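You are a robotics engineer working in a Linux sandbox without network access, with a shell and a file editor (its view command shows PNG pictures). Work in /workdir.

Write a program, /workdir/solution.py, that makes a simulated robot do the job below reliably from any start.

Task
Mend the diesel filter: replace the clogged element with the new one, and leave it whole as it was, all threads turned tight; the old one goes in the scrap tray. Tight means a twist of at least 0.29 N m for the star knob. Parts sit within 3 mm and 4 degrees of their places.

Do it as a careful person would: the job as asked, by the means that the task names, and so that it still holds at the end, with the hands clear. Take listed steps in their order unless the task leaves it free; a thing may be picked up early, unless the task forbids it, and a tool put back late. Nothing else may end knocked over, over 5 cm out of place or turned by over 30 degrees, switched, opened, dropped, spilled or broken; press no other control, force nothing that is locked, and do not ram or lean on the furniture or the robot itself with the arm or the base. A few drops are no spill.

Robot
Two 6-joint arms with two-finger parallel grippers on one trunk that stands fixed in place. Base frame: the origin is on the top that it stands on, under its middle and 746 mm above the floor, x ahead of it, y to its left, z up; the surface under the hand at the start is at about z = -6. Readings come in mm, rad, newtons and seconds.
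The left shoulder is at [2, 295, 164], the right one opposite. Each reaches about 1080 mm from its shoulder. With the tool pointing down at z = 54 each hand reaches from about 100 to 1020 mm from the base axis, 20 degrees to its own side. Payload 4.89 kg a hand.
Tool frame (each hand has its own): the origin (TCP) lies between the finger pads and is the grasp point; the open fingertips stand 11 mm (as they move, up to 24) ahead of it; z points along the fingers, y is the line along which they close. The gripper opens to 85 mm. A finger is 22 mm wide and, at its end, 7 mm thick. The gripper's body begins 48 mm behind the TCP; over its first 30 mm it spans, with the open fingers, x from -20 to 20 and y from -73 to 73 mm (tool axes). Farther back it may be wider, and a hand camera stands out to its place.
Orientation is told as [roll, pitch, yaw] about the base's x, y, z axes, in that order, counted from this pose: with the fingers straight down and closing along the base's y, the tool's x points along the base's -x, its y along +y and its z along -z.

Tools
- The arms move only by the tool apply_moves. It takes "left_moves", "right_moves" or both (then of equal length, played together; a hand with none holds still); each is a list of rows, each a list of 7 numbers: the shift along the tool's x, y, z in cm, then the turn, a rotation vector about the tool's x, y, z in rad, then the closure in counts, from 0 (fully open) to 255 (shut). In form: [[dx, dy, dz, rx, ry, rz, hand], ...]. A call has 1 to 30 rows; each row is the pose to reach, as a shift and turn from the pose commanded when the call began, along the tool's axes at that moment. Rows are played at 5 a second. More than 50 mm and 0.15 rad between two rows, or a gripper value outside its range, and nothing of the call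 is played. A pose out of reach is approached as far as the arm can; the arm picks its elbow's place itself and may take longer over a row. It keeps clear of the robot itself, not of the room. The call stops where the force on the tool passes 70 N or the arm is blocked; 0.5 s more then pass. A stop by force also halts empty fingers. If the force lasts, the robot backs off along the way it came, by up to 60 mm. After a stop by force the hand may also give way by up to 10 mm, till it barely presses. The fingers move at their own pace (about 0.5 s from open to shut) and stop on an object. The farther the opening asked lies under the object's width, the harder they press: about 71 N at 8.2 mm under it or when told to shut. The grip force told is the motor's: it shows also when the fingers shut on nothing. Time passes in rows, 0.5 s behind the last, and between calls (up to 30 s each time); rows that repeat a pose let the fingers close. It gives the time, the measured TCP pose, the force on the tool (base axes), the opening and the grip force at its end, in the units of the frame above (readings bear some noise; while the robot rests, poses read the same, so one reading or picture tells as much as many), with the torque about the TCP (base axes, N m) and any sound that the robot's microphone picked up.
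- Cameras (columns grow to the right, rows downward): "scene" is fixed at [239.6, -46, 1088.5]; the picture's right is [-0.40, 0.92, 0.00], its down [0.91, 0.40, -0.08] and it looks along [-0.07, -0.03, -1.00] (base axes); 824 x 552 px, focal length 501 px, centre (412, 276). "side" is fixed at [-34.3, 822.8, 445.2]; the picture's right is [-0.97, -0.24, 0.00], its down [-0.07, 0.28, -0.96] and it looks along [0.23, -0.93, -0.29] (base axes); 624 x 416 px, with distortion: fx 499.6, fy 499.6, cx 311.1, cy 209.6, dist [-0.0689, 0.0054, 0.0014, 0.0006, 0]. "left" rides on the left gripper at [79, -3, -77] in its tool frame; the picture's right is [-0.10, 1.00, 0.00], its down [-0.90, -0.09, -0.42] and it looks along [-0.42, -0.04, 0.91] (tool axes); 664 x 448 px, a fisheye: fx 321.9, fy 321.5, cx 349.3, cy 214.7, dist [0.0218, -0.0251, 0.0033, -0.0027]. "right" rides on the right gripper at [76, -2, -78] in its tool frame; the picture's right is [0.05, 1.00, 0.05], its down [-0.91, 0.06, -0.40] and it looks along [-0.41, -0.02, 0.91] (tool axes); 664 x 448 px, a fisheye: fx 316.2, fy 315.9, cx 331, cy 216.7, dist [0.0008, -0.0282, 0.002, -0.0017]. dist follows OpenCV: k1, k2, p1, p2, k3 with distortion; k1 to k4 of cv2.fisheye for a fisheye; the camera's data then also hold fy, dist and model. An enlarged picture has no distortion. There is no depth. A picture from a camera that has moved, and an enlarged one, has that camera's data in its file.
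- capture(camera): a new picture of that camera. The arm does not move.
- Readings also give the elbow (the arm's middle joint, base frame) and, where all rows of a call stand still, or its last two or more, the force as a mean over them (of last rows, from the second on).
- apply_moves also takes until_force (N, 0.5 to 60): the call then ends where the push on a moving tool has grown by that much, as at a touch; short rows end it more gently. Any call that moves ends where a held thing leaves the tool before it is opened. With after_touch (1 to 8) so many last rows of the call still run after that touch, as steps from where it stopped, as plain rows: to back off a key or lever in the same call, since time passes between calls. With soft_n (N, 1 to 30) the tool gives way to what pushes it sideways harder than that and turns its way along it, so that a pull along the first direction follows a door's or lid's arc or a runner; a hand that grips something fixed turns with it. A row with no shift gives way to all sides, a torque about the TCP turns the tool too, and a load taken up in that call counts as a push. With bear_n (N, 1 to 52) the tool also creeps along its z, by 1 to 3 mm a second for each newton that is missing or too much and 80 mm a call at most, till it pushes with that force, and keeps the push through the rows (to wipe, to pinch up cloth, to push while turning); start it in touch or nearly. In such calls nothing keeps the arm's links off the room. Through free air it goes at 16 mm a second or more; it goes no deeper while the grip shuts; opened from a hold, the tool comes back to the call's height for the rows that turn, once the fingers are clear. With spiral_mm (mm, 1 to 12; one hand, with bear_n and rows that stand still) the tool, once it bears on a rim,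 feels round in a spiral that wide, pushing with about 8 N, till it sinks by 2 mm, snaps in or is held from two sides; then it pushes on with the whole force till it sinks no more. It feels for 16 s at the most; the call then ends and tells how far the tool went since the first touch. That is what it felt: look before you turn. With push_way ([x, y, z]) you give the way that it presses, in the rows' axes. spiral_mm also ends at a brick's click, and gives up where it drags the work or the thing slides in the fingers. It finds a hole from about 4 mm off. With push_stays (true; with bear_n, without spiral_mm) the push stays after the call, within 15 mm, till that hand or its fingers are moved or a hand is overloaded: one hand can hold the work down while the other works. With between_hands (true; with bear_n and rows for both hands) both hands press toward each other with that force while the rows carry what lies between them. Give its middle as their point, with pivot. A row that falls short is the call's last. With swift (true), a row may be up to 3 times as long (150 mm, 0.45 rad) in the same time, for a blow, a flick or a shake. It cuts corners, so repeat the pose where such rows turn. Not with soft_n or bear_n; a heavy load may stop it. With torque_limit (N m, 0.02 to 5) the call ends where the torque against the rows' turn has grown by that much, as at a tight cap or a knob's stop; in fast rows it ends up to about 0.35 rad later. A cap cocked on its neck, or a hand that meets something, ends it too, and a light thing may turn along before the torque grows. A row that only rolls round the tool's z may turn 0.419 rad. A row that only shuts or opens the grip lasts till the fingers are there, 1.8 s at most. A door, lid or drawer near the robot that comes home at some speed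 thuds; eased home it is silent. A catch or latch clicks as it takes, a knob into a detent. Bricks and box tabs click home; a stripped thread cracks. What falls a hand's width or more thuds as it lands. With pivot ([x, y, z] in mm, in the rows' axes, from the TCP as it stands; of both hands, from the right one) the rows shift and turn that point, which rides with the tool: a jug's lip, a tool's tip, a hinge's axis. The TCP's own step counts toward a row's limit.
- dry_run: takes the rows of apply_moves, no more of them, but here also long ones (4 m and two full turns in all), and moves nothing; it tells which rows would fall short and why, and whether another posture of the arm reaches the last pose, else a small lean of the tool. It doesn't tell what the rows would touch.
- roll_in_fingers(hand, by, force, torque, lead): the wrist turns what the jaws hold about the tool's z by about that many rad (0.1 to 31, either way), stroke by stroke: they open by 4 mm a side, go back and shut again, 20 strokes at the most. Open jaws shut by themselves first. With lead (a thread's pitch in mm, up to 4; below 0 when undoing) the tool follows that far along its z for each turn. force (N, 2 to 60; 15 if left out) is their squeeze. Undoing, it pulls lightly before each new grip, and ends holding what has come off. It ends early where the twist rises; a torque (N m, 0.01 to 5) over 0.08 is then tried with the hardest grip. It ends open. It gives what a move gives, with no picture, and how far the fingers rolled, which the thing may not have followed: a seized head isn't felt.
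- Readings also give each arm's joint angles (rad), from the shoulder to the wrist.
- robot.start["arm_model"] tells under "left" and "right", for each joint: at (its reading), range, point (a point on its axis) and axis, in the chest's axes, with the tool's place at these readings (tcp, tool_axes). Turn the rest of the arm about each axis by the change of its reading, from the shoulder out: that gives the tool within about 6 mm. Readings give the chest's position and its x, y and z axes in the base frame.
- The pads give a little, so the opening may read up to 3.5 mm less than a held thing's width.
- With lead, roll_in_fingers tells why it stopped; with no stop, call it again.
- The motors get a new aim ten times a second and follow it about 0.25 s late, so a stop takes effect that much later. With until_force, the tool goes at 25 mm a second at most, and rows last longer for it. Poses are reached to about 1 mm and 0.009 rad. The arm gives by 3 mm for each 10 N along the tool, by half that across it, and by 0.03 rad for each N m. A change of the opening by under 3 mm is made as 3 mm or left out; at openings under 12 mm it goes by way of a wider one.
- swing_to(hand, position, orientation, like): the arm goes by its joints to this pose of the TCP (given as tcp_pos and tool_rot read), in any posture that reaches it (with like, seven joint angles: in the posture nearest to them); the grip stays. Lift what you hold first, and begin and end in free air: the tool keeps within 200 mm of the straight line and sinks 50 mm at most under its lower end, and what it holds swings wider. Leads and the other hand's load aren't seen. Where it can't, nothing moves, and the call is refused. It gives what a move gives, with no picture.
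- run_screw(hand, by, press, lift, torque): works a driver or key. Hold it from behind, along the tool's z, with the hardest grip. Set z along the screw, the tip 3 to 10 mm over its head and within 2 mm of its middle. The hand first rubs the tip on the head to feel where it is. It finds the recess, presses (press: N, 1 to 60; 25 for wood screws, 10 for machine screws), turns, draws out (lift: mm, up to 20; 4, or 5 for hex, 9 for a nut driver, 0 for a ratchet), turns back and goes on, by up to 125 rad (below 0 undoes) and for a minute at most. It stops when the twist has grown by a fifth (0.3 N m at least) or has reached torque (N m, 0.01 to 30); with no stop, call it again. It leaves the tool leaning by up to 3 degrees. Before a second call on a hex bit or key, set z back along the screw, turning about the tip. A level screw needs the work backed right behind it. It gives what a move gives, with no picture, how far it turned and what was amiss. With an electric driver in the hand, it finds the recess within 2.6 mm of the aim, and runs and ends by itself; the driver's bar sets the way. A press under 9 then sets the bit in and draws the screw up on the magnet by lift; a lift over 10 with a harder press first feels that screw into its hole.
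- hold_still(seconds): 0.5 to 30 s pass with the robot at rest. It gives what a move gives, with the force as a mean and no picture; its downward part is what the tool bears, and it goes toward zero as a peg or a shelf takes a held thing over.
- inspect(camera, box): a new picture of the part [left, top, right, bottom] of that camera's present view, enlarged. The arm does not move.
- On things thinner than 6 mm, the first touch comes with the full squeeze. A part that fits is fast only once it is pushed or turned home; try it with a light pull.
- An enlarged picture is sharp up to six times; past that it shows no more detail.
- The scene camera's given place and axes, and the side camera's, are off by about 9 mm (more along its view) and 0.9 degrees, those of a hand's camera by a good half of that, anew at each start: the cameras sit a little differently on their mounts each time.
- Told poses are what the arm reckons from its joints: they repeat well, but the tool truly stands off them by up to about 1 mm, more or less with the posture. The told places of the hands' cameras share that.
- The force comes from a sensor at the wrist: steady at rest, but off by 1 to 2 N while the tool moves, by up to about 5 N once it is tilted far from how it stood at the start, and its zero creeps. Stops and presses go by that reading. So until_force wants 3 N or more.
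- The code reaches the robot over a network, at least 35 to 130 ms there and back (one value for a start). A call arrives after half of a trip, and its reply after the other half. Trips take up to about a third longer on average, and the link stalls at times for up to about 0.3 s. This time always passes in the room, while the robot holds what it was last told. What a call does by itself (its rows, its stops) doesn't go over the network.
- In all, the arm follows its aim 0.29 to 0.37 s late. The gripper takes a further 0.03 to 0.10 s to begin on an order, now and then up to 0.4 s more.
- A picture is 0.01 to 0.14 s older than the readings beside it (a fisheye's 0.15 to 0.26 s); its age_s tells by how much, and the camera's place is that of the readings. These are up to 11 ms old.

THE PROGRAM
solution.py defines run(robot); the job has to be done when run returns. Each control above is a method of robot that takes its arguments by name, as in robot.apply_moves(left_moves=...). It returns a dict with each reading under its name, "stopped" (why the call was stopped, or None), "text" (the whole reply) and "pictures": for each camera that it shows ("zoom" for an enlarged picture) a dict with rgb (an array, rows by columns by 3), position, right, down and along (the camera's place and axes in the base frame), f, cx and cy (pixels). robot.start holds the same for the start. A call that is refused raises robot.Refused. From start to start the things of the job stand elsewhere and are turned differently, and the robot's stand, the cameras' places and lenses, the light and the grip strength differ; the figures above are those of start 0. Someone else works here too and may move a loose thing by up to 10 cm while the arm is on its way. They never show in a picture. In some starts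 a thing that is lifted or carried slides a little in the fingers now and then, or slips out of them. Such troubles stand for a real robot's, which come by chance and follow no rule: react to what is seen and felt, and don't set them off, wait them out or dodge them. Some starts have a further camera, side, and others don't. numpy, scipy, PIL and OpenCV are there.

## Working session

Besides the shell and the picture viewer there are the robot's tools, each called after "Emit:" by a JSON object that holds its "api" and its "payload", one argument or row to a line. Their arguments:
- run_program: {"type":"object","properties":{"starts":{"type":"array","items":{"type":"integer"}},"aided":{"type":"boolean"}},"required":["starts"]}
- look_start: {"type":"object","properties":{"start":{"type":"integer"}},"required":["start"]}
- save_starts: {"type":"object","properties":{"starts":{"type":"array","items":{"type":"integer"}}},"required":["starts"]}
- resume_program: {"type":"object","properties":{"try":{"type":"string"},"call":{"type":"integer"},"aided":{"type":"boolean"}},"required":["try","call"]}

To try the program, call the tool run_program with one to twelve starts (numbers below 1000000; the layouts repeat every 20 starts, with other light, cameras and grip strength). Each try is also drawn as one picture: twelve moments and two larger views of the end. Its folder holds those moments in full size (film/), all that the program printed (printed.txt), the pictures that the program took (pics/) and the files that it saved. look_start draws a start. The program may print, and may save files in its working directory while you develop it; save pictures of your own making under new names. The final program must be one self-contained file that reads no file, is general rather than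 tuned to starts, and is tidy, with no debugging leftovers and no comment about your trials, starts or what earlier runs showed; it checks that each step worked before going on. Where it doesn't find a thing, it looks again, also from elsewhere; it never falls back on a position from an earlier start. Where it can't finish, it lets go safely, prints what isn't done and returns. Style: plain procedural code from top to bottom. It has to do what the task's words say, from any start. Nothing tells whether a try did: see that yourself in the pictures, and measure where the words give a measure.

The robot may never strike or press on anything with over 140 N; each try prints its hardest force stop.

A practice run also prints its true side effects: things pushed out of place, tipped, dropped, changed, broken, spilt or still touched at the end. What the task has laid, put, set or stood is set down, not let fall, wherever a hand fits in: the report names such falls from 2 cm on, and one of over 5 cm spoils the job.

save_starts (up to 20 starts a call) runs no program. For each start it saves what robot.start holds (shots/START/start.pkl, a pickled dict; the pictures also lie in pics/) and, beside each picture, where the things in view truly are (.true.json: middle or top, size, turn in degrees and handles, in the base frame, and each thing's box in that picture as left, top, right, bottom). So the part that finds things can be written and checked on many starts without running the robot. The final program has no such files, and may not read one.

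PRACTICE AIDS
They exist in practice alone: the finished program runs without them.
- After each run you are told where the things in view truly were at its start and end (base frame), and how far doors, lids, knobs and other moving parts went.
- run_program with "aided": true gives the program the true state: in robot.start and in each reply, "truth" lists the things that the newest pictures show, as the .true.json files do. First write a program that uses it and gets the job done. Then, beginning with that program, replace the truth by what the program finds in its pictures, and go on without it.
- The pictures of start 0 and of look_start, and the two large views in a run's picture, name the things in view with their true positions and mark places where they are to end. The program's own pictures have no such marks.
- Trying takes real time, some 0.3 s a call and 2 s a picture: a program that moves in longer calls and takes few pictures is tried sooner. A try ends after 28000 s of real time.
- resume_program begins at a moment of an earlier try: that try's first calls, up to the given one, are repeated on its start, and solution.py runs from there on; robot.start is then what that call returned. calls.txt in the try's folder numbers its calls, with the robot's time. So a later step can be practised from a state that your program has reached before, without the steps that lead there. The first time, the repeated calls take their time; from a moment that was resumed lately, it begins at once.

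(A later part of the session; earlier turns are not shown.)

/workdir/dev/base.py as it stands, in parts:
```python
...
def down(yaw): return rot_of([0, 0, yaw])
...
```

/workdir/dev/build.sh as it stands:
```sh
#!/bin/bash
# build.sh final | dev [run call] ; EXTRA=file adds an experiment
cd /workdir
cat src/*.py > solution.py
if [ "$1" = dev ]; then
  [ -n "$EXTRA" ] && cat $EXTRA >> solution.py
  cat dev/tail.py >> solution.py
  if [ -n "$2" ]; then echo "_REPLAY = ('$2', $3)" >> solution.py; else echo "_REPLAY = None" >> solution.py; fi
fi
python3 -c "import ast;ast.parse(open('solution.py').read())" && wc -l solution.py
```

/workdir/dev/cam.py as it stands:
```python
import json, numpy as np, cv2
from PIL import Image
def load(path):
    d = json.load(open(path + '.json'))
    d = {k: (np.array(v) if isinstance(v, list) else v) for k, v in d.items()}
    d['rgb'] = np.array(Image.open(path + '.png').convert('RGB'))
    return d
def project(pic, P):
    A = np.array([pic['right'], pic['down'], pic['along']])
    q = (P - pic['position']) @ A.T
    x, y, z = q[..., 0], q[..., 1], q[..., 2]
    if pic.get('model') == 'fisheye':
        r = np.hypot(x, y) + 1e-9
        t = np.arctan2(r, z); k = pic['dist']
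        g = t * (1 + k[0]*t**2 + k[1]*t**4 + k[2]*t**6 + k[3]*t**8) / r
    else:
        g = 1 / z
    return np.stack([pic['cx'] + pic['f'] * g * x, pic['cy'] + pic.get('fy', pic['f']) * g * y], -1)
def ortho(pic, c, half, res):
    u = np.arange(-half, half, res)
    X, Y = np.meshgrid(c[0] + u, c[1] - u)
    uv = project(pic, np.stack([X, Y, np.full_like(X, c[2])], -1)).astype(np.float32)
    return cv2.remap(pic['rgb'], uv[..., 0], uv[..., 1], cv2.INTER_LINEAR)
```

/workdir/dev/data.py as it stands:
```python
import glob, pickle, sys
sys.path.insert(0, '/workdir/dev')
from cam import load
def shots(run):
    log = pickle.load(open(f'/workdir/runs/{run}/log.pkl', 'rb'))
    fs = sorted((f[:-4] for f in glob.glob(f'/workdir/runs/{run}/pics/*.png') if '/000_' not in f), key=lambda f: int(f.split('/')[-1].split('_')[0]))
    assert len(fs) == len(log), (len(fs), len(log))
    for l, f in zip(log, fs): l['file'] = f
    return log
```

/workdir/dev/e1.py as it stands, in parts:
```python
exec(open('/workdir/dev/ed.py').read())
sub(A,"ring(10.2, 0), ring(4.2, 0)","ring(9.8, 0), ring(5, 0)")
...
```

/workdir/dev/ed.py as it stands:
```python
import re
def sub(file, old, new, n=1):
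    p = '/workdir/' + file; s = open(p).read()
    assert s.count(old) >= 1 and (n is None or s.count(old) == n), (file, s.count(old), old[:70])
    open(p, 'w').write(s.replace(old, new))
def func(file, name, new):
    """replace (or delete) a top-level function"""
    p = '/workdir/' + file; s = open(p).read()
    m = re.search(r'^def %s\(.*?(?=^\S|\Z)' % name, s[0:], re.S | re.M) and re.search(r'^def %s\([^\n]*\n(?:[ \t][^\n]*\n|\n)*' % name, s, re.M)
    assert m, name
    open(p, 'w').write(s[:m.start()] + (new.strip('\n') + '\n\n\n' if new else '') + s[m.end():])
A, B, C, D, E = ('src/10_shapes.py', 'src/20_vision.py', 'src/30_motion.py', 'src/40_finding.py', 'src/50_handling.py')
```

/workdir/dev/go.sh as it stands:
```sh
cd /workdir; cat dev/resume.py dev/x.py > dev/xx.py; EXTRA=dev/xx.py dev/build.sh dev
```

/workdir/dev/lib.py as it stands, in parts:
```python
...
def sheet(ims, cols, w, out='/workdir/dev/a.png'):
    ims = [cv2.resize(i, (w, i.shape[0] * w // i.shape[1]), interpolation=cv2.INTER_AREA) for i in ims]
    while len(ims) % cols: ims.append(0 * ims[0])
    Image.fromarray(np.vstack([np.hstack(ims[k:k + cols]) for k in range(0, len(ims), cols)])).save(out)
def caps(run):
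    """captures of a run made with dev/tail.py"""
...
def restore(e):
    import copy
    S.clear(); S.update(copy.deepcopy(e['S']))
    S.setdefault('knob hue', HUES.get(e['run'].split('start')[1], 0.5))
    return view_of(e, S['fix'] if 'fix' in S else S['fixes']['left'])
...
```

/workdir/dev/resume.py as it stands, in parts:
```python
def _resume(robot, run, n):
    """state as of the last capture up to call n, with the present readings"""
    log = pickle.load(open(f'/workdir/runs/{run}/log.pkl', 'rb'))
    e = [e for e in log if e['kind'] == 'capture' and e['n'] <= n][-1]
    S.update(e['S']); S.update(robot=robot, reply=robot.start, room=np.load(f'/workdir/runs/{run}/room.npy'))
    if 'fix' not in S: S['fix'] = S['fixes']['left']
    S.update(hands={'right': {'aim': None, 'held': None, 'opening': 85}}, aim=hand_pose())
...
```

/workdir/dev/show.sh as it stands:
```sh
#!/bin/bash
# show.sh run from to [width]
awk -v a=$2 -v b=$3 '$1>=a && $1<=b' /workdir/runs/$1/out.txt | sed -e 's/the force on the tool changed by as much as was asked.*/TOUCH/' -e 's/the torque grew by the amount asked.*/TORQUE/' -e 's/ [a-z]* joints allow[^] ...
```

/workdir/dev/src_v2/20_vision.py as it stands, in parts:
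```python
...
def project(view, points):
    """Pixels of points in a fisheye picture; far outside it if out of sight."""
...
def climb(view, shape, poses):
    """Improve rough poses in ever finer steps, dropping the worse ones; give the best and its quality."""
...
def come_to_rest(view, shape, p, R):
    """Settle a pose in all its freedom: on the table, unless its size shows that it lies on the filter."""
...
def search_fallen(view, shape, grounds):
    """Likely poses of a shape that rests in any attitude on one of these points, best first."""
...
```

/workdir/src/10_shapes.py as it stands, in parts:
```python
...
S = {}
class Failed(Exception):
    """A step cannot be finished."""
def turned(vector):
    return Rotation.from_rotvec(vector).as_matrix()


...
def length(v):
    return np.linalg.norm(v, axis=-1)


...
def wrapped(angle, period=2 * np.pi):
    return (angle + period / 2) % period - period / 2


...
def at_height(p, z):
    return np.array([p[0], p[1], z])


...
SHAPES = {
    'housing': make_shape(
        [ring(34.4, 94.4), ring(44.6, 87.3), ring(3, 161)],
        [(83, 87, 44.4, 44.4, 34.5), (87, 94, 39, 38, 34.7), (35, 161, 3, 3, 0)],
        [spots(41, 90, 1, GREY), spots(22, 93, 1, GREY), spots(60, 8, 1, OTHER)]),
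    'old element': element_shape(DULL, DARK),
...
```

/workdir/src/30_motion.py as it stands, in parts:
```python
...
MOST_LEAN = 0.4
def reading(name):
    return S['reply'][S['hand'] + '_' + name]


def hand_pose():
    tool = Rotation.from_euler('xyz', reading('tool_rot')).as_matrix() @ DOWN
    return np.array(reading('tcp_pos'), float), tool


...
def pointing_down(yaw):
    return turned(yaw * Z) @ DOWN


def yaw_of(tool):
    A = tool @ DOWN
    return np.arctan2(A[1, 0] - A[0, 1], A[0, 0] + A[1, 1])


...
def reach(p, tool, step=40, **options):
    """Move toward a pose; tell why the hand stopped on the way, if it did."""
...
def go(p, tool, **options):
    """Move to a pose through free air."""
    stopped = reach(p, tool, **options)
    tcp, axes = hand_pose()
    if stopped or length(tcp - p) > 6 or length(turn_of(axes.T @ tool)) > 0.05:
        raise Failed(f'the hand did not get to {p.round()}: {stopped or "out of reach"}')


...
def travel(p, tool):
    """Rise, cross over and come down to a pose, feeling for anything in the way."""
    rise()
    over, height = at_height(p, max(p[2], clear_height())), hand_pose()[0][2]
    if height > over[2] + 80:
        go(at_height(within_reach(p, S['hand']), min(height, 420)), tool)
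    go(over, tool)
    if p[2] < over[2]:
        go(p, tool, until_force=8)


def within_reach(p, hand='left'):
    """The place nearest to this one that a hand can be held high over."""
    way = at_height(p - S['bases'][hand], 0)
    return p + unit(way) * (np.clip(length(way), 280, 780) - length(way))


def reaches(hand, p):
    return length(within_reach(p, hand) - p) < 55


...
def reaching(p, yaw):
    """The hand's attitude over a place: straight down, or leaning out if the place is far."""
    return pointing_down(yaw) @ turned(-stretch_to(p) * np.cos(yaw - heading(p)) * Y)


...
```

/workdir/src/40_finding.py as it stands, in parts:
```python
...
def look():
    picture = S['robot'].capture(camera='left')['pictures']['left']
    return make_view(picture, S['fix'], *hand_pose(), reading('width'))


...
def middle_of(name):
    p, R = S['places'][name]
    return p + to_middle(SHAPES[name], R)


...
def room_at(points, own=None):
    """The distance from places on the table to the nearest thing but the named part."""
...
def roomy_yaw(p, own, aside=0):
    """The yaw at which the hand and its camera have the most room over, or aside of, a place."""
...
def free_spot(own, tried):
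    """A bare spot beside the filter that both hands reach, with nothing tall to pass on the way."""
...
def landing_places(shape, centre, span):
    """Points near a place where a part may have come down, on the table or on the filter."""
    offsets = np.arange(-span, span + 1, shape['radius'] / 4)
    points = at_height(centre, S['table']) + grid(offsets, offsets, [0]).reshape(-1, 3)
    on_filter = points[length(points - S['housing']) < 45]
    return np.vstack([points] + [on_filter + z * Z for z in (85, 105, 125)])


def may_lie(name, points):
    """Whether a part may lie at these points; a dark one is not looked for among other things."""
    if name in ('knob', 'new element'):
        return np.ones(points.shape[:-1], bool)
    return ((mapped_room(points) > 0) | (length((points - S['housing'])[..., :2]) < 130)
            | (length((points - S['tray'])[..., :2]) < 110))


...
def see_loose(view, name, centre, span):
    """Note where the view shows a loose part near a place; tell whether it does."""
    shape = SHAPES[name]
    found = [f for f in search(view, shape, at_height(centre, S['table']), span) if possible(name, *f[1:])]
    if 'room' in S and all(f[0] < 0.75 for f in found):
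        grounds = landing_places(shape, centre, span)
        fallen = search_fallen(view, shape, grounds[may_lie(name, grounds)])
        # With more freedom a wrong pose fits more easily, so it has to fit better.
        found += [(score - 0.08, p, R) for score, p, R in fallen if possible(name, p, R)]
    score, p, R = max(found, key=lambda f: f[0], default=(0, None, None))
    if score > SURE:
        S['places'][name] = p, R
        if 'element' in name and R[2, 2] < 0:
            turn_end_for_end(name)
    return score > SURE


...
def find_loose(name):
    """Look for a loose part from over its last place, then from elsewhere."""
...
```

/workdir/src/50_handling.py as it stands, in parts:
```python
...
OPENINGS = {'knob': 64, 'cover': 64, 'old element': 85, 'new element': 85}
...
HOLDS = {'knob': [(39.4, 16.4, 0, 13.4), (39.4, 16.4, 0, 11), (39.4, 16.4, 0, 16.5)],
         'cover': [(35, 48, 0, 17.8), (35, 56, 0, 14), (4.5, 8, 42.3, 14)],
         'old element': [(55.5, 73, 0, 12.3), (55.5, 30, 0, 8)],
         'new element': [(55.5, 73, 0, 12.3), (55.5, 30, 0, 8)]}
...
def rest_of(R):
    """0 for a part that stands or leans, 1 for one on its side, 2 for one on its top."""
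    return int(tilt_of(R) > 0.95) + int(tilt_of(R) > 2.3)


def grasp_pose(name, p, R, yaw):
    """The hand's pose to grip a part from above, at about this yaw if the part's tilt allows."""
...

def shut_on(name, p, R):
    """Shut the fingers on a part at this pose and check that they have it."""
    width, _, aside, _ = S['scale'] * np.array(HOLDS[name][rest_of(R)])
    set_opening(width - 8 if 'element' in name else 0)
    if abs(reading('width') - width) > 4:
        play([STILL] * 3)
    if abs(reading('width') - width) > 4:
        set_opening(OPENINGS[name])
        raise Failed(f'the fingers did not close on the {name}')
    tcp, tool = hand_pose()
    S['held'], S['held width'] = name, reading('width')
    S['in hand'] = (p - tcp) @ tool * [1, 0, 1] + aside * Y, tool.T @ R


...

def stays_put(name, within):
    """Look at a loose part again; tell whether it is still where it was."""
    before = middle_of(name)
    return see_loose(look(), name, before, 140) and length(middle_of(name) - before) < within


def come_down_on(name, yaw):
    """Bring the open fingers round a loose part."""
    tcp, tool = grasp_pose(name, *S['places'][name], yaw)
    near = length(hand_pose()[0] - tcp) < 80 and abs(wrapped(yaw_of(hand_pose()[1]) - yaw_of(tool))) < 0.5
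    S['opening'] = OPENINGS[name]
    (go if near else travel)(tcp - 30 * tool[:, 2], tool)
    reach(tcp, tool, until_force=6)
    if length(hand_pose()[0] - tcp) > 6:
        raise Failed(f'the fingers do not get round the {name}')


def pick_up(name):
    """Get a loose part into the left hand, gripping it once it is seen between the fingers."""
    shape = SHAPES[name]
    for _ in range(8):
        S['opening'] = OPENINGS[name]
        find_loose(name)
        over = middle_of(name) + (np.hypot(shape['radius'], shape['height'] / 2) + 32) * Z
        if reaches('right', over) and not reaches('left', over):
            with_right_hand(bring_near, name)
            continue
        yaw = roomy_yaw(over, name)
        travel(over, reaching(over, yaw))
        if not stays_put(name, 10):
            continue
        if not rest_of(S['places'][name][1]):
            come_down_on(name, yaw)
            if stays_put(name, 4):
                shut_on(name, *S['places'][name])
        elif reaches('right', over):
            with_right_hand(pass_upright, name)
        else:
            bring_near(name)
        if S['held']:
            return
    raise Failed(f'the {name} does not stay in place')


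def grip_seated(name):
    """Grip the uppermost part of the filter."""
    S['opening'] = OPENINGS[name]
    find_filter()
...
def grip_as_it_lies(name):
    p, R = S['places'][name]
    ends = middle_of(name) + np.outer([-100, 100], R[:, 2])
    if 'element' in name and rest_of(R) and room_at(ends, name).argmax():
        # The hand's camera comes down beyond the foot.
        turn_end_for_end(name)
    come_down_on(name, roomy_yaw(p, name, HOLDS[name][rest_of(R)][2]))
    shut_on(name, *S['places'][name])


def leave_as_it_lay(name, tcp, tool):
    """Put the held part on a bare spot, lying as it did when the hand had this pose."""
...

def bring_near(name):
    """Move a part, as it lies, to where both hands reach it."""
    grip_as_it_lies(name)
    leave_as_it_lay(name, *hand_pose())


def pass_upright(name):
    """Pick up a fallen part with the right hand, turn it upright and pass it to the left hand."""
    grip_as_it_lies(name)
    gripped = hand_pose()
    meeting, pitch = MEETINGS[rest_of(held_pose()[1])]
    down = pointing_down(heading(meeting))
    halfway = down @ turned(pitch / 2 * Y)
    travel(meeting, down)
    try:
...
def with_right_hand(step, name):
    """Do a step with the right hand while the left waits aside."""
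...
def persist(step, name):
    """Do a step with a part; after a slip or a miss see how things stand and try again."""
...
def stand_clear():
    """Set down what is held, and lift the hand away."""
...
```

```bash
cd /workdir && dev/show.sh 041_start78 1 228 130 | grep "see_loose\|see_held\|!!"; dev/show.sh 041_start78 196 212 130 | grep -v "> "
```

```text
 2 302 = see_loose cover True [ 200.12 -135.56 -4.36] [0. 0. 1.] err [0.12 0.44 0.58] 0
 5 307 = see_loose cover True [ 200. -135.62 -4.51] [0. 0. 1.] err [0. 0.38 0.43] 0
 8 311 = see_loose cover True [ 200.05 -135.38 -4.57] [0. 0. 1.] err [0.05 0.62 0.37] 0
 38 397 = see_loose cover True [ 170.54 -152.89 38.02] [ 0.86 0.52 -0.01] err [-0.4 0.03 -0.25] 90
 41 405 = see_loose cover True [ 170.21 -152.25 38.86] [ 0.86 0.51 -0.02] err [-0.62 0.49 0.42] 90
 73 492 = see_held cover True [ 0.59 -0.5 64.27] lean [-0.12 0.1 ] err [ 0.83 -0.82 0.37] 1
 75 494 = see_held cover True [ 0.57 -0.41 64.55] lean [-0.12 0.1 ] err [ 0.45 -0.7 0.25] 1
 84 508 = see_loose knob True [ 414.85 -190.58 -4.52] [0. 0. 1.] err [-1.15 0.42 -0.03] 0
 87 516 = see_loose knob True [ 414.98 -190.03 -4.63] [0. 0. 1.] err [-1.02 0.97 -0.14] 0
 90 519 = see_loose knob True [ 414.77 -190.04 -4.7 ] [0. 0. 1.] err [-1.23 0.96 -0.21] 0
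122 617 = see_loose knob True [ 235.02 -154.19 19.7 ] [ 0.08 -0.14 -0.99] err [-0.04 0.22 1.36] 180
125 626 = see_loose knob True [ 235.75 -155.74 17.76] [-0.01 0.03 -1. ] err [-0.35 0.59 -0.72] 180
181 790 = see_loose knob True [ 220.95 -161.99 12.74] [ 0.86 0.51 -0.01] err [-1.16 0.85 -0.36] 90
184 799 = see_loose knob True [ 218.76 -156.16 14.55] [0.84 0.53 0.06] err [-3.55 6.98 2.25] 90
216 886 = see_held knob True [-0. 0.73 29.63] lean [-0.14 -0.2 ] err [ 1.84 -0.41 -1.47] 3
218 888 = see_held knob True [-0.17 0.79 30.14] lean [-0.14 -0.2 ] err [ 1.59 -0.27 -0.25] 3
196 838 . 7 [290.3,29.5,500.2] [0.002,-0.789,0.822] F [3.2,0.7,-2.2] Tz 0.15 w 38.4 75.8 
197 840 . 7 [289.7,28.9,500.1] [2.911,-1.569,-2.089] F [2.8,-0.3,-3.7] Tz 0.28 w 38.4 75.2 
198 842 . 20 [296.8,37.4,554.5] [-0.001,-0.004,-0.545] F [0.6,-0.5,-0.3] Tz -0.01 w 54.4 0.0 
200 846 . 3 [297.7,38.8,554.5] [-0.002,-0.003,-0.358] F [0.4,-0.8,-0.6] Tz -0.01 w 54.4 0.1 
201 848 . 5 {'uf': 6} [298.1,40.2,512.9] [0.002,-0.004,-0.806] F [0.8,-1.0,-0.1] Tz -0.02 w 54.4 0.1 
203 850 . 2 [298.2,39.3,511.7] [0.002,-0.004,-0.806] F [1.0,-0.8,-0.8] Tz -0.01 w 54.4 0.0 
204 852 . 1 [298.3,39.3,512.7] [-0.002,-0.004,-0.806] F [0.5,-2.1,1.6] Tz -0.06 w 38.4 74.9 
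205 853 . 1 [290.5,29.6,500.6] [2.307,-1.571,-1.485] F [1.1,-0.5,-4.5] Tz 0.11 w 64.8 0.0 
206 854 . 4 [249.7,-14.5,500.1] [2.791,-1.569,-1.967] F [2.1,0.9,-3.5] Tz 0.07 w 64.8 0.0 
207 856 . 3 [298.0,39.5,561.8] [0.0,-0.004,-0.806] F [0.9,-0.9,-1.0] Tz -0.03 w 38.4 75.5 
208 857 . 20 [340.4,600.0,600.6] [0.002,-0.003,0.993] F [1.1,-0.7,-0.9] Tz -0.03 w 38.4 74.9 
209 862 . 7 [249.0,-14.8,499.9] [0.004,-0.787,0.82] F [3.1,0.7,-1.8] Tz 0.16 w 64.8 0.2 
210 864 . 7 [249.4,-14.5,500.5] [0.0,-0.002,0.822] F [1.3,-0.1,0.2] Tz 0.0 w 64.8 0.0 
211 866 . 4 [250.1,-14.8,399.7] [0.002,-0.002,0.822] F [1.8,0.5,0.3] Tz 0.04 w 64.8 0.1 
212 867 . 24 [428.9,-719.0,401.0] [0.002,0.002,-0.972] F [1.7,0.4,0.1] Tz 0.02 w 64.8 0.1 
```

```bash
cd /workdir && cat > dev/x.py <<'EOF'


def run(robot):
    _resume(robot, '035_start73', 112)
    persist(take_off, 'knob')
    stand_clear()
EOF
dev/go.sh
```

```text
1649 solution.py
```

Emit:
{"api": "resume_program", "payload": {
  "try": "035_start73",
  "call": 112,
  "aided": true
}}

```text
start 73: the program ran to its end; ended at 323 s after 49 calls; force stops 0; side effects: none; picture: runs/042_start73/film.png
truly, at the start (base frame, mm): diesel filter housing middle [218.0, -34.0, 75.0], turned -107.0 degrees; element middle [219.0, -264.0, 36.0], turned -7.0 degrees; filter cover middle [218.0, -34.0, 110.0], turned -107.0 degrees; star knob middle [219.0, -33.0, 152.0], turned 82.0 degrees; scrap top [245.0, 253.0, -4.0], turned -77.0 degrees; leaflet middle [473.0, 105.0, 126.0], turned -82.0 degrees; diesel element carton middle [483.0, 408.0, 39.0], turned 145.0 degrees
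truly, at the end (base frame, mm): diesel filter housing middle [219.0, -33.0, 75.0], turned -107.0 degrees; element middle [219.0, -264.0, 36.0], turned -7.0 degrees; filter cover middle [219.0, -33.0, 110.0], turned -106.0 degrees; star knob middle [171.0, -180.0, 5.0], turned 51.0 degrees; scrap top [245.0, 253.0, -4.0], turned -77.0 degrees; leaflet middle [473.0, 105.0, 126.0], turned -82.0 degrees
calls 49 cpu 3
```

```bash
cd /workdir && dev/build.sh dev
```

```text
1611 solution.py
```

Emit:
{"api": "run_program", "payload": {
  "starts": [83,84,85,86,87,88,89,90,91,92,93,94],
  "aided": true
}}

```text
start 83: the program ran to its end; ended at 696 s after 335 calls; force stops 0; side effects: none; picture: runs/043_start83/film.png
truly, at the start (base frame, mm): diesel filter housing middle [223.0, -72.0, 76.0], turned -161.0 degrees; element middle [250.0, -230.0, 36.0], turned 130.0 degrees; filter cover middle [223.0, -72.0, 111.0], turned -161.0 degrees; star knob middle [222.0, -72.0, 152.0], turned -161.0 degrees; scrap top [242.0, 257.0, -3.0], turned -98.0 degrees; leaflet middle [532.0, 64.0, 129.0], turned -92.0 degrees
truly, at the end (base frame, mm): diesel filter housing middle [244.0, -80.0, 76.0], turned -162.0 degrees; element middle [244.0, -80.0, 71.0], turned 130.0 degrees; filter cover middle [244.0, -80.0, 111.0], turned -162.0 degrees; star knob middle [243.0, -80.0, 152.0], turned 162.0 degrees; clogged element middle [242.0, 257.0, 41.0], turned -44.0 degrees; scrap top [242.0, 257.0, -3.0], turned -98.0 degrees; leaflet middle [532.0, 64.0, 129.0], turned -92.0 degrees; scrap tray middle [242.0, 257.0, 11.0], turned -98.0 degrees
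The knob is turned to 0.45 N m.
The element is replaced and the filter is whole again.
calls 335 cpu 26

start 84: the program ran to its end; ended at 723 s after 365 calls; force stops 0; side effects: none; picture: runs/043_start84/film.png
truly, at the start (base frame, mm): diesel filter housing middle [283.0, -88.0, 81.0], turned -59.0 degrees; element middle [315.0, -289.0, 42.0], turned 142.0 degrees; filter cover middle [283.0, -88.0, 116.0], turned -59.0 degrees; star knob middle [284.0, -89.0, 157.0], turned -59.0 degrees; scrap top [329.0, 139.0, 3.0], turned -90.0 degrees; leaflet middle [581.0, -175.0, 137.0], turned -98.0 degrees; diesel element carton middle [524.0, 275.0, 48.0], turned 156.0 degrees; scrap tray middle [329.0, 139.0, 17.0], turned -90.0 degrees
truly, at the end (base frame, mm): diesel filter housing middle [282.0, -88.0, 81.0], turned -59.0 degrees; element middle [281.0, -88.0, 77.0], turned 127.0 degrees; filter cover middle [282.0, -88.0, 116.0], turned -64.0 degrees; star knob middle [283.0, -88.0, 157.0], turned -21.0 degrees; clogged element middle [329.0, 141.0, 46.0], turned 71.0 degrees; scrap top [329.0, 139.0, 3.0], turned -90.0 degrees; leaflet middle [581.0, -175.0, 137.0], turned -98.0 degrees; scrap tray middle [329.0, 139.0, 17.0], turned -90.0 degrees
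The knob is turned to 0.43 N m.
The element is replaced and the filter is whole again.
calls 365 cpu 25

start 85: the program ran to its end; ended at 771 s after 377 calls; force stops 0; side effects: none; picture: runs/043_start85/film.png
truly, at the start (base frame, mm): diesel filter housing middle [330.0, -62.0, 78.0], turned -88.0 degrees; element middle [199.0, -202.0, 38.0], turned 139.0 degrees; filter cover middle [330.0, -62.0, 113.0], turned -88.0 degrees; star knob middle [330.0, -61.0, 156.0], turned 125.0 degrees; scrap top [305.0, 215.0, -1.0], turned -86.0 degrees; leaflet middle [534.0, 118.0, 126.0], turned -78.0 degrees; scrap tray middle [305.0, 215.0, 13.0], turned -86.0 degrees
truly, at the end (base frame, mm): diesel filter housing middle [334.0, -70.0, 78.0], turned -88.0 degrees; element middle [334.0, -71.0, 73.0], turned -122.0 degrees; filter cover middle [334.0, -71.0, 113.0], turned -88.0 degrees; star knob middle [333.0, -70.0, 154.0], turned 162.0 degrees; clogged element middle [305.0, 214.0, 42.0], turned -33.0 degrees; scrap top [305.0, 215.0, -1.0], turned -86.0 degrees; leaflet middle [534.0, 118.0, 126.0], turned -78.0 degrees; scrap tray middle [305.0, 215.0, 13.0], turned -86.0 degrees
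Trying again: the new element slipped out of the fingers.
Trying again: the new element slipped out of the fingers.
Trying again: the knob slipped out of the fingers.
The knob is turned to 0.48 N m.
The element is replaced and the filter is whole again.
calls 377 cpu 37

start 86: the program ran to its end; ended at 598 s after 289 calls; force stops 0; side effects: none; picture: runs/043_start86/film.png
truly, at the start (base frame, mm): diesel filter housing middle [339.0, -34.0, 82.0], turned -92.0 degrees; element middle [449.0, -211.0, 42.0], turned 64.0 degrees; filter cover middle [339.0, -34.0, 117.0], turned -92.0 degrees; star knob middle [339.0, -35.0, 159.0], turned -92.0 degrees; scrap top [376.0, 226.0, 2.0], turned -94.0 degrees; diesel element carton middle [585.0, 356.0, 46.0], turned -128.0 degrees; leaflet middle [653.0, 19.0, 141.0], turned -92.0 degrees; scrap tray middle [376.0, 226.0, 17.0], turned -94.0 degrees
truly, at the end (base frame, mm): diesel filter housing middle [337.0, -33.0, 82.0], turned -92.0 degrees; element middle [337.0, -33.0, 77.0], turned 68.0 degrees; filter cover middle [337.0, -33.0, 117.0], turned 144.0 degrees; star knob middle [102.0, -304.0, 16.0], turned 169.0 degrees; clogged element middle [376.0, 226.0, 46.0], turned -58.0 degrees; scrap top [376.0, 226.0, 2.0], turned -94.0 degrees
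Trying again: the knob slipped out of the fingers.
Trying again: the hand did not get to [ 115. -354.  370.]: out of reach.
Trying again: the cover slipped out of the fingers.
Trying again: the cover slipped out of the fingers.
Trying again: the hand did not get to [ 101. -307.   70.]: out of reach.
Trying again: the hand did not get to [ 103. -298.   69.]: out of reach.
Trying again: the hand did not get to [ 102. -305.   69.]: out of reach.
Trying again: the hand did not get to [ 103. -309.   71.]: out of reach.
Trying again: the hand did not get to [ 101. -307.   70.]: out of reach.
Stopped: the hand did not get to [ 101. -305.   69.]: out of reach. Not done: fitting the knob, tightening the knob
calls 289 cpu 57

start 87: the program ran to its end; ended at 632 s after 309 calls; force stops 0; side effects: none; picture: runs/043_start87/film.png
truly, at the start (base frame, mm): diesel filter housing middle [391.0, -148.0, 83.0], turned -79.0 degrees; element middle [247.0, -139.0, 43.0], turned -29.0 degrees; filter cover middle [391.0, -148.0, 119.0], turned -79.0 degrees; star knob middle [391.0, -149.0, 160.0], turned -79.0 degrees; scrap top [338.0, 121.0, 3.0], turned -93.0 degrees; leaflet middle [637.0, -80.0, 142.0], turned -95.0 degrees; diesel element carton middle [633.0, 262.0, 48.0], turned 179.0 degrees; scrap tray middle [338.0, 121.0, 15.0], turned -93.0 degrees
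truly, at the end (base frame, mm): diesel filter housing middle [387.0, -152.0, 83.0], turned -82.0 degrees; element middle [387.0, -153.0, 79.0], turned -57.0 degrees; filter cover middle [387.0, -153.0, 119.0], turned -82.0 degrees; star knob middle [387.0, -151.0, 160.0], turned 67.0 degrees; clogged element middle [338.0, 122.0, 47.0], turned 56.0 degrees; scrap top [338.0, 121.0, 3.0], turned -93.0 degrees; leaflet middle [637.0, -80.0, 142.0], turned -95.0 degrees; scrap tray middle [338.0, 121.0, 15.0], turned -93.0 degrees
The knob is turned to 0.45 N m.
The element is replaced and the filter is whole again.
calls 309 cpu 26

start 88: the program ran to its end; ended at 668 s after 318 calls; force stops 0; side effects: none; picture: runs/043_start88/film.png
truly, at the start (base frame, mm): diesel filter housing middle [295.0, -77.0, 77.0], turned -115.0 degrees; element middle [251.0, -386.0, 37.0], turned -166.0 degrees; filter cover middle [295.0, -77.0, 112.0], turned -115.0 degrees; star knob middle [295.0, -78.0, 154.0], turned -115.0 degrees; scrap top [257.0, 184.0, -3.0], turned -73.0 degrees; leaflet middle [534.0, 92.0, 131.0], turned -90.0 degrees; fuse chart middle [856.0, -55.0, 136.0], turned 97.0 degrees
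truly, at the end (base frame, mm): diesel filter housing middle [307.0, -76.0, 77.0], turned -115.0 degrees; element middle [307.0, -76.0, 72.0], turned -65.0 degrees; filter cover middle [307.0, -76.0, 112.0], turned -118.0 degrees; star knob middle [306.0, -75.0, 154.0], turned 156.0 degrees; clogged element middle [257.0, 184.0, 41.0], turned -149.0 degrees; scrap top [257.0, 184.0, -3.0], turned -73.0 degrees; leaflet middle [534.0, 92.0, 131.0], turned -90.0 degrees; scrap tray middle [257.0, 184.0, 11.0], turned -73.0 degrees
The knob is turned to 0.47 N m.
The element is replaced and the filter is whole again.
calls 318 cpu 26

start 89: the program ran to its end; ended at 740 s after 367 calls; force stops 0; side effects: none; picture: runs/043_start89/film.png
truly, at the start (base frame, mm): diesel filter housing middle [260.0, -42.0, 72.0], turned -73.0 degrees; element middle [189.0, -221.0, 34.0], turned 90.0 degrees; filter cover middle [260.0, -42.0, 105.0], turned -73.0 degrees; star knob middle [260.0, -43.0, 145.0], turned -73.0 degrees; scrap top [242.0, 262.0, -4.0], turned -74.0 degrees; leaflet middle [466.0, 198.0, 122.0], turned -81.0 degrees; diesel element carton middle [440.0, 483.0, 43.0], turned -136.0 degrees
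truly, at the end (base frame, mm): diesel filter housing middle [261.0, -46.0, 72.0], turned -73.0 degrees; element middle [261.0, -46.0, 68.0], turned 115.0 degrees; filter cover middle [261.0, -46.0, 105.0], turned -68.0 degrees; star knob middle [262.0, -45.0, 145.0], turned 37.0 degrees; clogged element middle [242.0, 263.0, 38.0], turned 80.0 degrees; scrap top [242.0, 262.0, -4.0], turned -74.0 degrees; leaflet middle [466.0, 198.0, 122.0], turned -81.0 degrees; scrap tray middle [242.0, 262.0, 10.0], turned -74.0 degrees
The knob is turned to 0.43 N m.
The element is replaced and the filter is whole again.
calls 367 cpu 28

start 90: the program ran to its end; ended at 635 s after 319 calls; force stops 0; side effects: none; picture: runs/043_start90/film.png
truly, at the start (base frame, mm): diesel filter housing middle [328.0, 10.0, 79.0], turned -27.0 degrees; element middle [398.0, -238.0, 41.0], turned 108.0 degrees; filter cover middle [328.0, 10.0, 112.0], turned -27.0 degrees; star knob middle [329.0, 11.0, 153.0], turned 28.0 degrees; scrap top [327.0, 245.0, 3.0], turned -106.0 degrees; leaflet middle [610.0, -2.0, 124.0], turned -100.0 degrees; diesel element carton middle [616.0, 381.0, 46.0], turned 153.0 degrees; scrap tray middle [327.0, 245.0, 17.0], turned -106.0 degrees
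truly, at the end (base frame, mm): diesel filter housing middle [325.0, 0.0, 79.0], turned -29.0 degrees; element middle [325.0, 0.0, 74.0], turned 121.0 degrees; filter cover middle [325.0, 0.0, 112.0], turned -29.0 degrees; star knob middle [326.0, 0.0, 152.0], turned -50.0 degrees; clogged element middle [326.0, 244.0, 45.0], turned 76.0 degrees; scrap top [327.0, 245.0, 3.0], turned -106.0 degrees; leaflet middle [610.0, -2.0, 124.0], turned -100.0 degrees; scrap tray middle [327.0, 245.0, 17.0], turned -106.0 degrees; timing gear middle [123.0, 232.0, 12.0], turned -108.0 degrees
The knob is turned to 0.45 N m.
The element is replaced and the filter is whole again.
calls 319 cpu 28

start 91: the program ran to its end; ended at 1189 s after 439 calls; force stops 0; side effects: the hand isn't clear of df knob; picture: runs/043_start91/film.png
truly, at the start (base frame, mm): diesel filter housing middle [376.0, -68.0, 80.0], turned -94.0 degrees; element middle [233.0, -273.0, 40.0], turned -27.0 degrees; filter cover middle [376.0, -68.0, 115.0], turned -94.0 degrees; star knob middle [376.0, -67.0, 157.0], turned 72.0 degrees; scrap top [331.0, 209.0, 0.0], turned -84.0 degrees; leaflet middle [590.0, -52.0, 139.0], turned -95.0 degrees; diesel element carton middle [619.0, 354.0, 43.0], turned -143.0 degrees; scrap tray middle [331.0, 209.0, 15.0], turned -84.0 degrees
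truly, at the end (base frame, mm): diesel filter housing middle [375.0, -69.0, 80.0], turned -93.0 degrees; element middle [233.0, -273.0, 40.0], turned -27.0 degrees; filter cover middle [375.0, -69.0, 115.0], turned -93.0 degrees; star knob middle [373.0, -65.0, 170.0], turned 151.0 degrees; scrap top [331.0, 209.0, 0.0], turned -84.0 degrees; leaflet middle [590.0, -52.0, 139.0], turned -95.0 degrees; scrap tray middle [331.0, 209.0, 15.0], turned -84.0 degrees
Trying again: the knob slipped out of the fingers.
Trying again: the knob slipped out of the fingers.
Trying again: the knob does not stay in place.
Trying again: the knob does not stay in place.
Trying again: the knob does not stay in place.
Stopped: the knob does not stay in place. Not done: taking off the knob, taking off the cover, scrapping the clogged element, fitting the new element, fitting the cover, fitting the knob, tightening the knob
calls 439 cpu 582

start 92: the program ran to its end; ended at 701 s after 358 calls; force stops 0; side effects: none; picture: runs/043_start92/film.png
truly, at the start (base frame, mm): diesel filter housing middle [300.0, -46.0, 75.0], turned -85.0 degrees; element middle [215.0, -325.0, 39.0], turned 144.0 degrees; filter cover middle [300.0, -46.0, 107.0], turned -85.0 degrees; star knob middle [299.0, -47.0, 146.0], turned -121.0 degrees; scrap top [268.0, 254.0, 3.0], turned -78.0 degrees; leaflet middle [529.0, -49.0, 127.0], turned -96.0 degrees; diesel element carton middle [407.0, 430.0, 50.0], turned -158.0 degrees
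truly, at the end (base frame, mm): diesel filter housing middle [286.0, -36.0, 75.0], turned -93.0 degrees; element middle [286.0, -36.0, 71.0], turned -151.0 degrees; filter cover middle [286.0, -36.0, 107.0], turned -110.0 degrees; star knob middle [286.0, -36.0, 145.0], turned 25.0 degrees; clogged element middle [268.0, 255.0, 43.0], turned 59.0 degrees; scrap top [268.0, 254.0, 3.0], turned -78.0 degrees; leaflet middle [529.0, -49.0, 127.0], turned -96.0 degrees; scrap tray middle [268.0, 254.0, 18.0], turned -78.0 degrees
Trying again: the cover slipped out of the fingers.
The knob is turned to 0.43 N m.
The element is replaced and the filter is whole again.
calls 358 cpu 28

start 93: the program ran to its end; ended at 608 s after 307 calls; force stops 0; side effects: none; picture: runs/043_start93/film.png
truly, at the start (base frame, mm): diesel filter housing middle [218.0, -34.0, 75.0], turned -107.0 degrees; element middle [219.0, -264.0, 36.0], turned -7.0 degrees; filter cover middle [218.0, -34.0, 110.0], turned -107.0 degrees; star knob middle [219.0, -33.0, 152.0], turned 82.0 degrees; scrap top [245.0, 253.0, -4.0], turned -77.0 degrees; leaflet middle [473.0, 105.0, 126.0], turned -82.0 degrees; diesel element carton middle [483.0, 408.0, 39.0], turned 145.0 degrees
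truly, at the end (base frame, mm): diesel filter housing middle [222.0, -35.0, 75.0], turned -108.0 degrees; element middle [222.0, -35.0, 71.0], turned 38.0 degrees; filter cover middle [222.0, -35.0, 110.0], turned -110.0 degrees; star knob middle [222.0, -34.0, 151.0], turned 73.0 degrees; clogged element middle [243.0, 254.0, 40.0], turned 54.0 degrees; scrap top [245.0, 253.0, -4.0], turned -77.0 degrees; leaflet middle [473.0, 105.0, 126.0], turned -82.0 degrees; scrap tray middle [245.0, 253.0, 10.0], turned -77.0 degrees
The knob is turned to 0.43 N m.
The element is replaced and the filter is whole again.
calls 307 cpu 26

start 94: the program ran to its end; ended at 684 s after 346 calls; force stops 0; side effects: none; picture: runs/043_start94/film.png
truly, at the start (base frame, mm): diesel filter housing middle [268.0, 12.0, 72.0], turned -145.0 degrees; element middle [240.0, -261.0, 35.0], turned -98.0 degrees; filter cover middle [268.0, 12.0, 105.0], turned -145.0 degrees; star knob middle [267.0, 12.0, 144.0], turned -167.0 degrees; scrap top [285.0, 241.0, -1.0], turned -89.0 degrees; leaflet middle [542.0, -26.0, 136.0], turned -77.0 degrees; diesel element carton middle [436.0, 393.0, 45.0], turned 132.0 degrees; scrap tray middle [285.0, 241.0, 13.0], turned -89.0 degrees
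truly, at the end (base frame, mm): diesel filter housing middle [260.0, 4.0, 72.0], turned -150.0 degrees; element middle [260.0, 4.0, 68.0], turned -74.0 degrees; filter cover middle [261.0, 3.0, 105.0], turned -151.0 degrees; star knob middle [260.0, 3.0, 143.0], turned -137.0 degrees; clogged element middle [285.0, 242.0, 40.0], turned -17.0 degrees; scrap top [285.0, 241.0, -1.0], turned -89.0 degrees; leaflet middle [542.0, -26.0, 136.0], turned -77.0 degrees; scrap tray middle [285.0, 241.0, 13.0], turned -89.0 degrees
The knob is turned to 0.50 N m.
The element is replaced and the filter is whole again.
calls 346 cpu 27
```

```bash
cd /workdir; dev/show.sh 043_start86 1 289 140 | grep "see_loose knob\|!!" | head -24; n=$(grep -m1 "101. -307" runs/043_start86/out.txt | awk '{print $1}'); dev/show.sh 043_start86 $((n-4)) $n 330; echo; dev/show.sh 043_start91 1 170 140 | grep "see_loose knob\|!!" | head -22; cat dev/pic.py
```

```text
131 263 !! lay_aside Failed('the knob slipped out of the fingers')
138 273 = see_loose knob False [102.0,-304.0,16.0] 90
140 276 = see_loose knob False [102.0,-304.0,16.0] 90
142 286 = see_loose knob True [ 100.67 -318.08 15.65] [ 0.16 0.99 -0.01] err [ 0.66 -1.8 -0.52] 90
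143 300 !! find_loose Failed('the hand did not get to [ 115. -354. 370.]: out of reach')
151 313 = see_loose knob True [ 99.83 -319.76 20.02] [ 0.18 0.96 -0.2 ] err [ 0.05 -3.79 1.5 ] 90
157 330 !! lift_off Failed('the cover slipped out of the fingers')
167 348 !! lay_aside Failed('the cover slipped out of the fingers')
236 479 = see_loose knob True [ 98.98 -319.5 19.27] [ 0.2 0.97 -0.17] err [-0.58 -3.49 1.17] 90
238 487 !! pick_up Failed('the hand did not get to [ 101. -307. 70.]: out of reach')
246 500 = see_loose knob True [ 105.76 -285.89 13.97] [-0.2 -0.97 0.15] err [ 1.29 6.06 -0.23] 90
248 510 !! pick_up Failed('the hand did not get to [ 103. -298. 69.]: out of reach')
256 523 = see_loose knob True [ 99.71 -317.42 15.03] [0.18 0.98 0.02] err [-0.01 -1.21 -0.71] 90
258 532 !! pick_up Failed('the hand did not get to [ 102. -305. 69.]: out of reach')
266 545 = see_loose knob True [ 100.64 -320.59 19.63] [ 0.17 0.97 -0.18] err [ 0.78 -4.56 1.33] 90
268 553 !! pick_up Failed('the hand did not get to [ 103. -309. 71.]: out of reach')
276 566 = see_loose knob True [ 98.73 -319.33 19.32] [ 0.2 0.96 -0.17] err [-0.73 -3.35 1.19] 90
278 574 !! pick_up Failed('the hand did not get to [ 101. -307. 70.]: out of reach')
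286 588 = see_loose knob True [ 98.8 -317.36 15.16] [0.21 0.98 0.01] err [-0.63 -1.2 -0.66] 90
288 596 !! pick_up Failed('the hand did not get to [ 101. -305. 69.]: out of reach')
234 475 = search [0.86]
234 475 = see_filter ['new element','cover'] True [337.06 -33.73 -3.06] err [ 0.06 -0.73 -1.06]
234 475 > persist knob
234 475 > take knob
234 475 > pick_up knob
234 475 > find_loose knob
235 475 . 12 [102.4,-308.6,229.3] [0.0,0.0,-1.922] F [1.1,0.1,-0.5] Tz -0.01 w 64.5 0.0 
236 479 = search [0.51,0.47,0.42,0.42,0.42,0.4,0.39,0.29]
236 479 = search_fallen [0.79]
236 479 = see_loose knob True [ 98.98 -319.5 19.27] [ 0.2 0.97 -0.17] err [-0.58 -3.49 1.17] 90
237 479 . 2 [101.8,-307.3,219.4] [0.0,0.0,-1.922] F [0.6,0.0,0.0] Tz 0.0 w 64.5 0.1 
238 482 . 5 {'uf': 8} [101.7,-307.4,117.6] [0.0,0.0,-1.922] F [-0.6,1.1,0.3] Tz 0.01 w 64.5 0.0 left hand out of reach,approached as far as the arm can: row 3 (row 3: the arm would meet the other arm; short by 9.0 mm and 0.0 rad)
238 487 !! pick_up Failed('the hand did not get to [ 101. -307. 70.]: out of reach')

103 202 !! lift_off Failed('the knob slipped out of the fingers')
143 278 !! lift_off Failed('the knob slipped out of the fingers')
150 291 = see_loose knob True [373.78 -69.83 158.04] [-0.04 0.35 0.94] err [ 0.31 -0.48 -0.34] 22
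152 295 = see_loose knob True [370.11 -70.74 159.14] [0.13 0.41 0.9 ] err [-1.29 -0.69 0.37] 22
154 301 = see_loose knob True [372.49 -74.54 160.19] [0.01 0.55 0.83] err [-0.34 -2.69 0.55] 22
157 308 = see_loose knob False [373.0,-65.0,170.0] 22
160 322 = see_loose knob True [373.66 -69.52 159.29] [-0.02 0.39 0.92] err [0.43 0.27 0.74] 22
162 327 = see_loose knob True [374.41 -70.29 157.37] [-0.08 0.35 0.93] err [ 0.4 -0.98 -1.03] 22
165 335 = see_loose knob False [373.0,-65.0,170.0] 22
168 349 = see_loose knob True [373.76 -70.54 158.31] [-0.05 0.39 0.92] err [ 0.18 -0.75 -0.26] 22
170 353 = see_loose knob True [371.12 -72.14 159.88] [0.08 0.46 0.88] err [-0.93 -1.4 0.85] 22
exec(open('/workdir/dev/lib.py').read())
ns=[int(a) for a in sys.argv[2:]]
sheet([np.array(Image.open(e['file']+'.png').convert('RGB')) for e in caps(sys.argv[1]) if e['n'] in ns],min(len(ns),3),500)
```

```bash
cd /workdir && cat > dev/t22.py <<'EOF'
exec(open('/workdir/dev/lib.py').read())
ims = []
for run, ns in (('043_start86', (236,)), ('043_start91', (150, 152, 154, 157, 165))):
    for e in caps(run):
        if e['n'] in ns:
            v = restore(e); print(S['bases'])
            c = project(v, np.array(e['truth']['star knob']['centre']))
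            ims.append(cv2.resize(cv2.getRectSubPix(v['picture']['rgb'], (260, 260), tuple(c)), None, fx=2, fy=2, interpolation=cv2.INTER_CUBIC))
sheet(ims, 3, 440)
EOF
timeout 100 python3 dev/t22.py | head -1
```

```text
{'left': array([ 59.9, 420. , 164. ]), 'right': array([  59.9, -420. ,  164. ])}
```

View /workdir/dev/a.png

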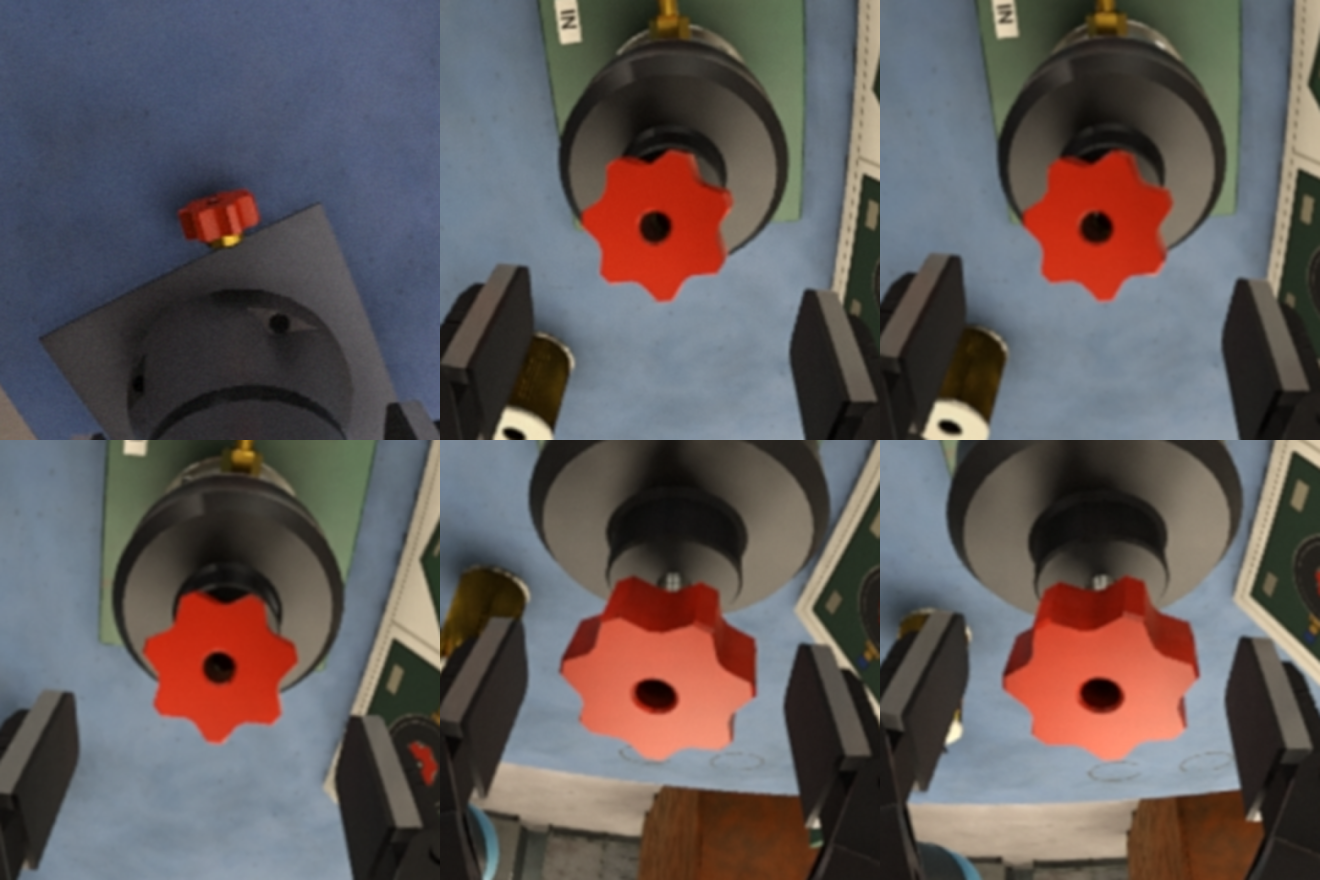

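```bash
cd /workdir && dev/show.sh 043_start86 143 143 330 | head -1; cat > /tmp/e.py <<'EOF'
exec(open('/workdir/dev/ed.py').read())
sub(C, "        go(at_height(within_reach(p, S['hand']), min(height, 420)), tool)\n", "        reach(at_height(within_reach(p, S['hand']), min(height, 420)), tool)\n")
sub(E, "def shut_on(name, p, R):", "def shut_on(name, p, R, tolerance=4):")
sub(E, "abs(reading('width') - width) > 4:", "abs(reading('width') - width) > tolerance:", 2)
func(E, 'stays_put', '''
def has_moved(name, by):
    """Look at a loose part again; tell whether it is seen elsewhere."""
    before = middle_of(name)
    return see_loose(look(), name, before, 140) and length(middle_of(name) - before) > by


def cramped(name):
    """Whether this is the knob, lying too near something to be gripped from straight above."""
    middle, needed = middle_of(name), 70 if rest_of(S['places'][name][1]) == 1 else 30
    return (name == 'knob' and middle[2] < S['table'] + 60
            and room_at(middle, name) < min(needed, room_at(free_spot(name, []), name) - 25))
''')
func(E, 'come_down_on', '''
def come_down_on(name, tcp, tool):
    """Bring the open fingers round a loose part."""
    near = length(hand_pose()[0] - tcp) < 80 and abs(wrapped(yaw_of(hand_pose()[1]) - yaw_of(tool))) < 0.5
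    S['opening'] = OPENINGS[name]
    (go if near else travel)(tcp - 30 * tool[:, 2], tool)
    reach(tcp, tool, until_force=6)
    if length(hand_pose()[0] - tcp) > 6:
        raise Failed(f'the fingers do not get round the {name}')
''')
func(E, 'pick_up', '''
def pick_up(name):
    """Get a loose part into the left hand, looking at it again on the way down."""
    shape = SHAPES[name]
    for _ in range(8):
        S['opening'] = OPENINGS[name]
        find_loose(name)
        over = middle_of(name) + (np.hypot(shape['radius'], shape['height'] / 2) + 32) * Z
        if reaches('right', over) and not reaches('left', over):
            with_right_hand(bring_near, name)
            continue
        if cramped(name):
            bring_near(name)
            continue
        yaw = roomy_yaw(over, name)
        travel(over, reaching(over, yaw))
        if has_moved(name, 10):
            continue
        if not rest_of(S['places'][name][1]):
            come_down_on(name, *grasp_pose(name, *S['places'][name], yaw))
            if not has_moved(name, 4):
                shut_on(name, *S['places'][name])
        elif reaches('right', over):
            with_right_hand(pass_upright, name)
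        else:
            bring_near(name)
        if S['held']:
            return
    raise Failed(f'the {name} does not stay in place')
''')
sub(E, "    come_down_on(name, roomy_yaw(p, name, HOLDS[name][rest_of(R)][2]))\n", "    yaw = roomy_yaw(p, name, HOLDS[name][rest_of(R)][2])\n    come_down_on(name, *grasp_pose(name, *S['places'][name], yaw))\n")
func(E, 'bring_near', '''
def bring_near(name):
    """Move a part, as it lies, to a bare spot that both hands reach."""
    if cramped(name):
        # It is gripped any way round, and the hand leans away from all but the low tray.
        (p, R), middle = S['places'][name], middle_of(name)
        lean = MOST_LEAN * (length(middle - S['tray']) > 130)
        tool = pointing_down(roomy_yaw(middle, name)) @ turned(-lean * Y)
        come_down_on(name, middle - (9 if rest_of(R) == 1 else 17) * tool[:, 2], tool)
        shut_on(name, p, R, tolerance=19)
    else:
        grip_as_it_lies(name)
    leave_as_it_lay(name, *hand_pose())
''')
sub(D, """        fallen = search_fallen(view, shape, grounds[may_lie(name, grounds)])
""", """        fallen = search_fallen(view, shape, grounds[may_lie(name, grounds)])
        if name in S['places']:
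            fallen += [climb(view, shape, [S['places'][name]]), come_to_rest(view, shape, *S['places'][name])]
""")
sub(D, "for z in (85, 105, 125)])", "for z in (85, 105, 125, 150)])")
EOF
python3 /tmp/e.py; cat > dev/x.py <<'EOF'


def run(robot):
    _resume(robot, '043_start91', 150)
    persist(take_off, 'knob')
    stand_clear()
EOF
dev/go.sh
```

```text
143 286 . 11 [131.4,-337.8,368.9] [0.002,-0.003,-1.296] F [0.2,0.6,-1.6] Tz 0.0 w 64.5 0.0 left hand out of reach,approached as far as the arm can: row 10 (row 10: the arm would meet the other arm; short by 23.0 mm and 0.035 rad)
1669 solution.py
```

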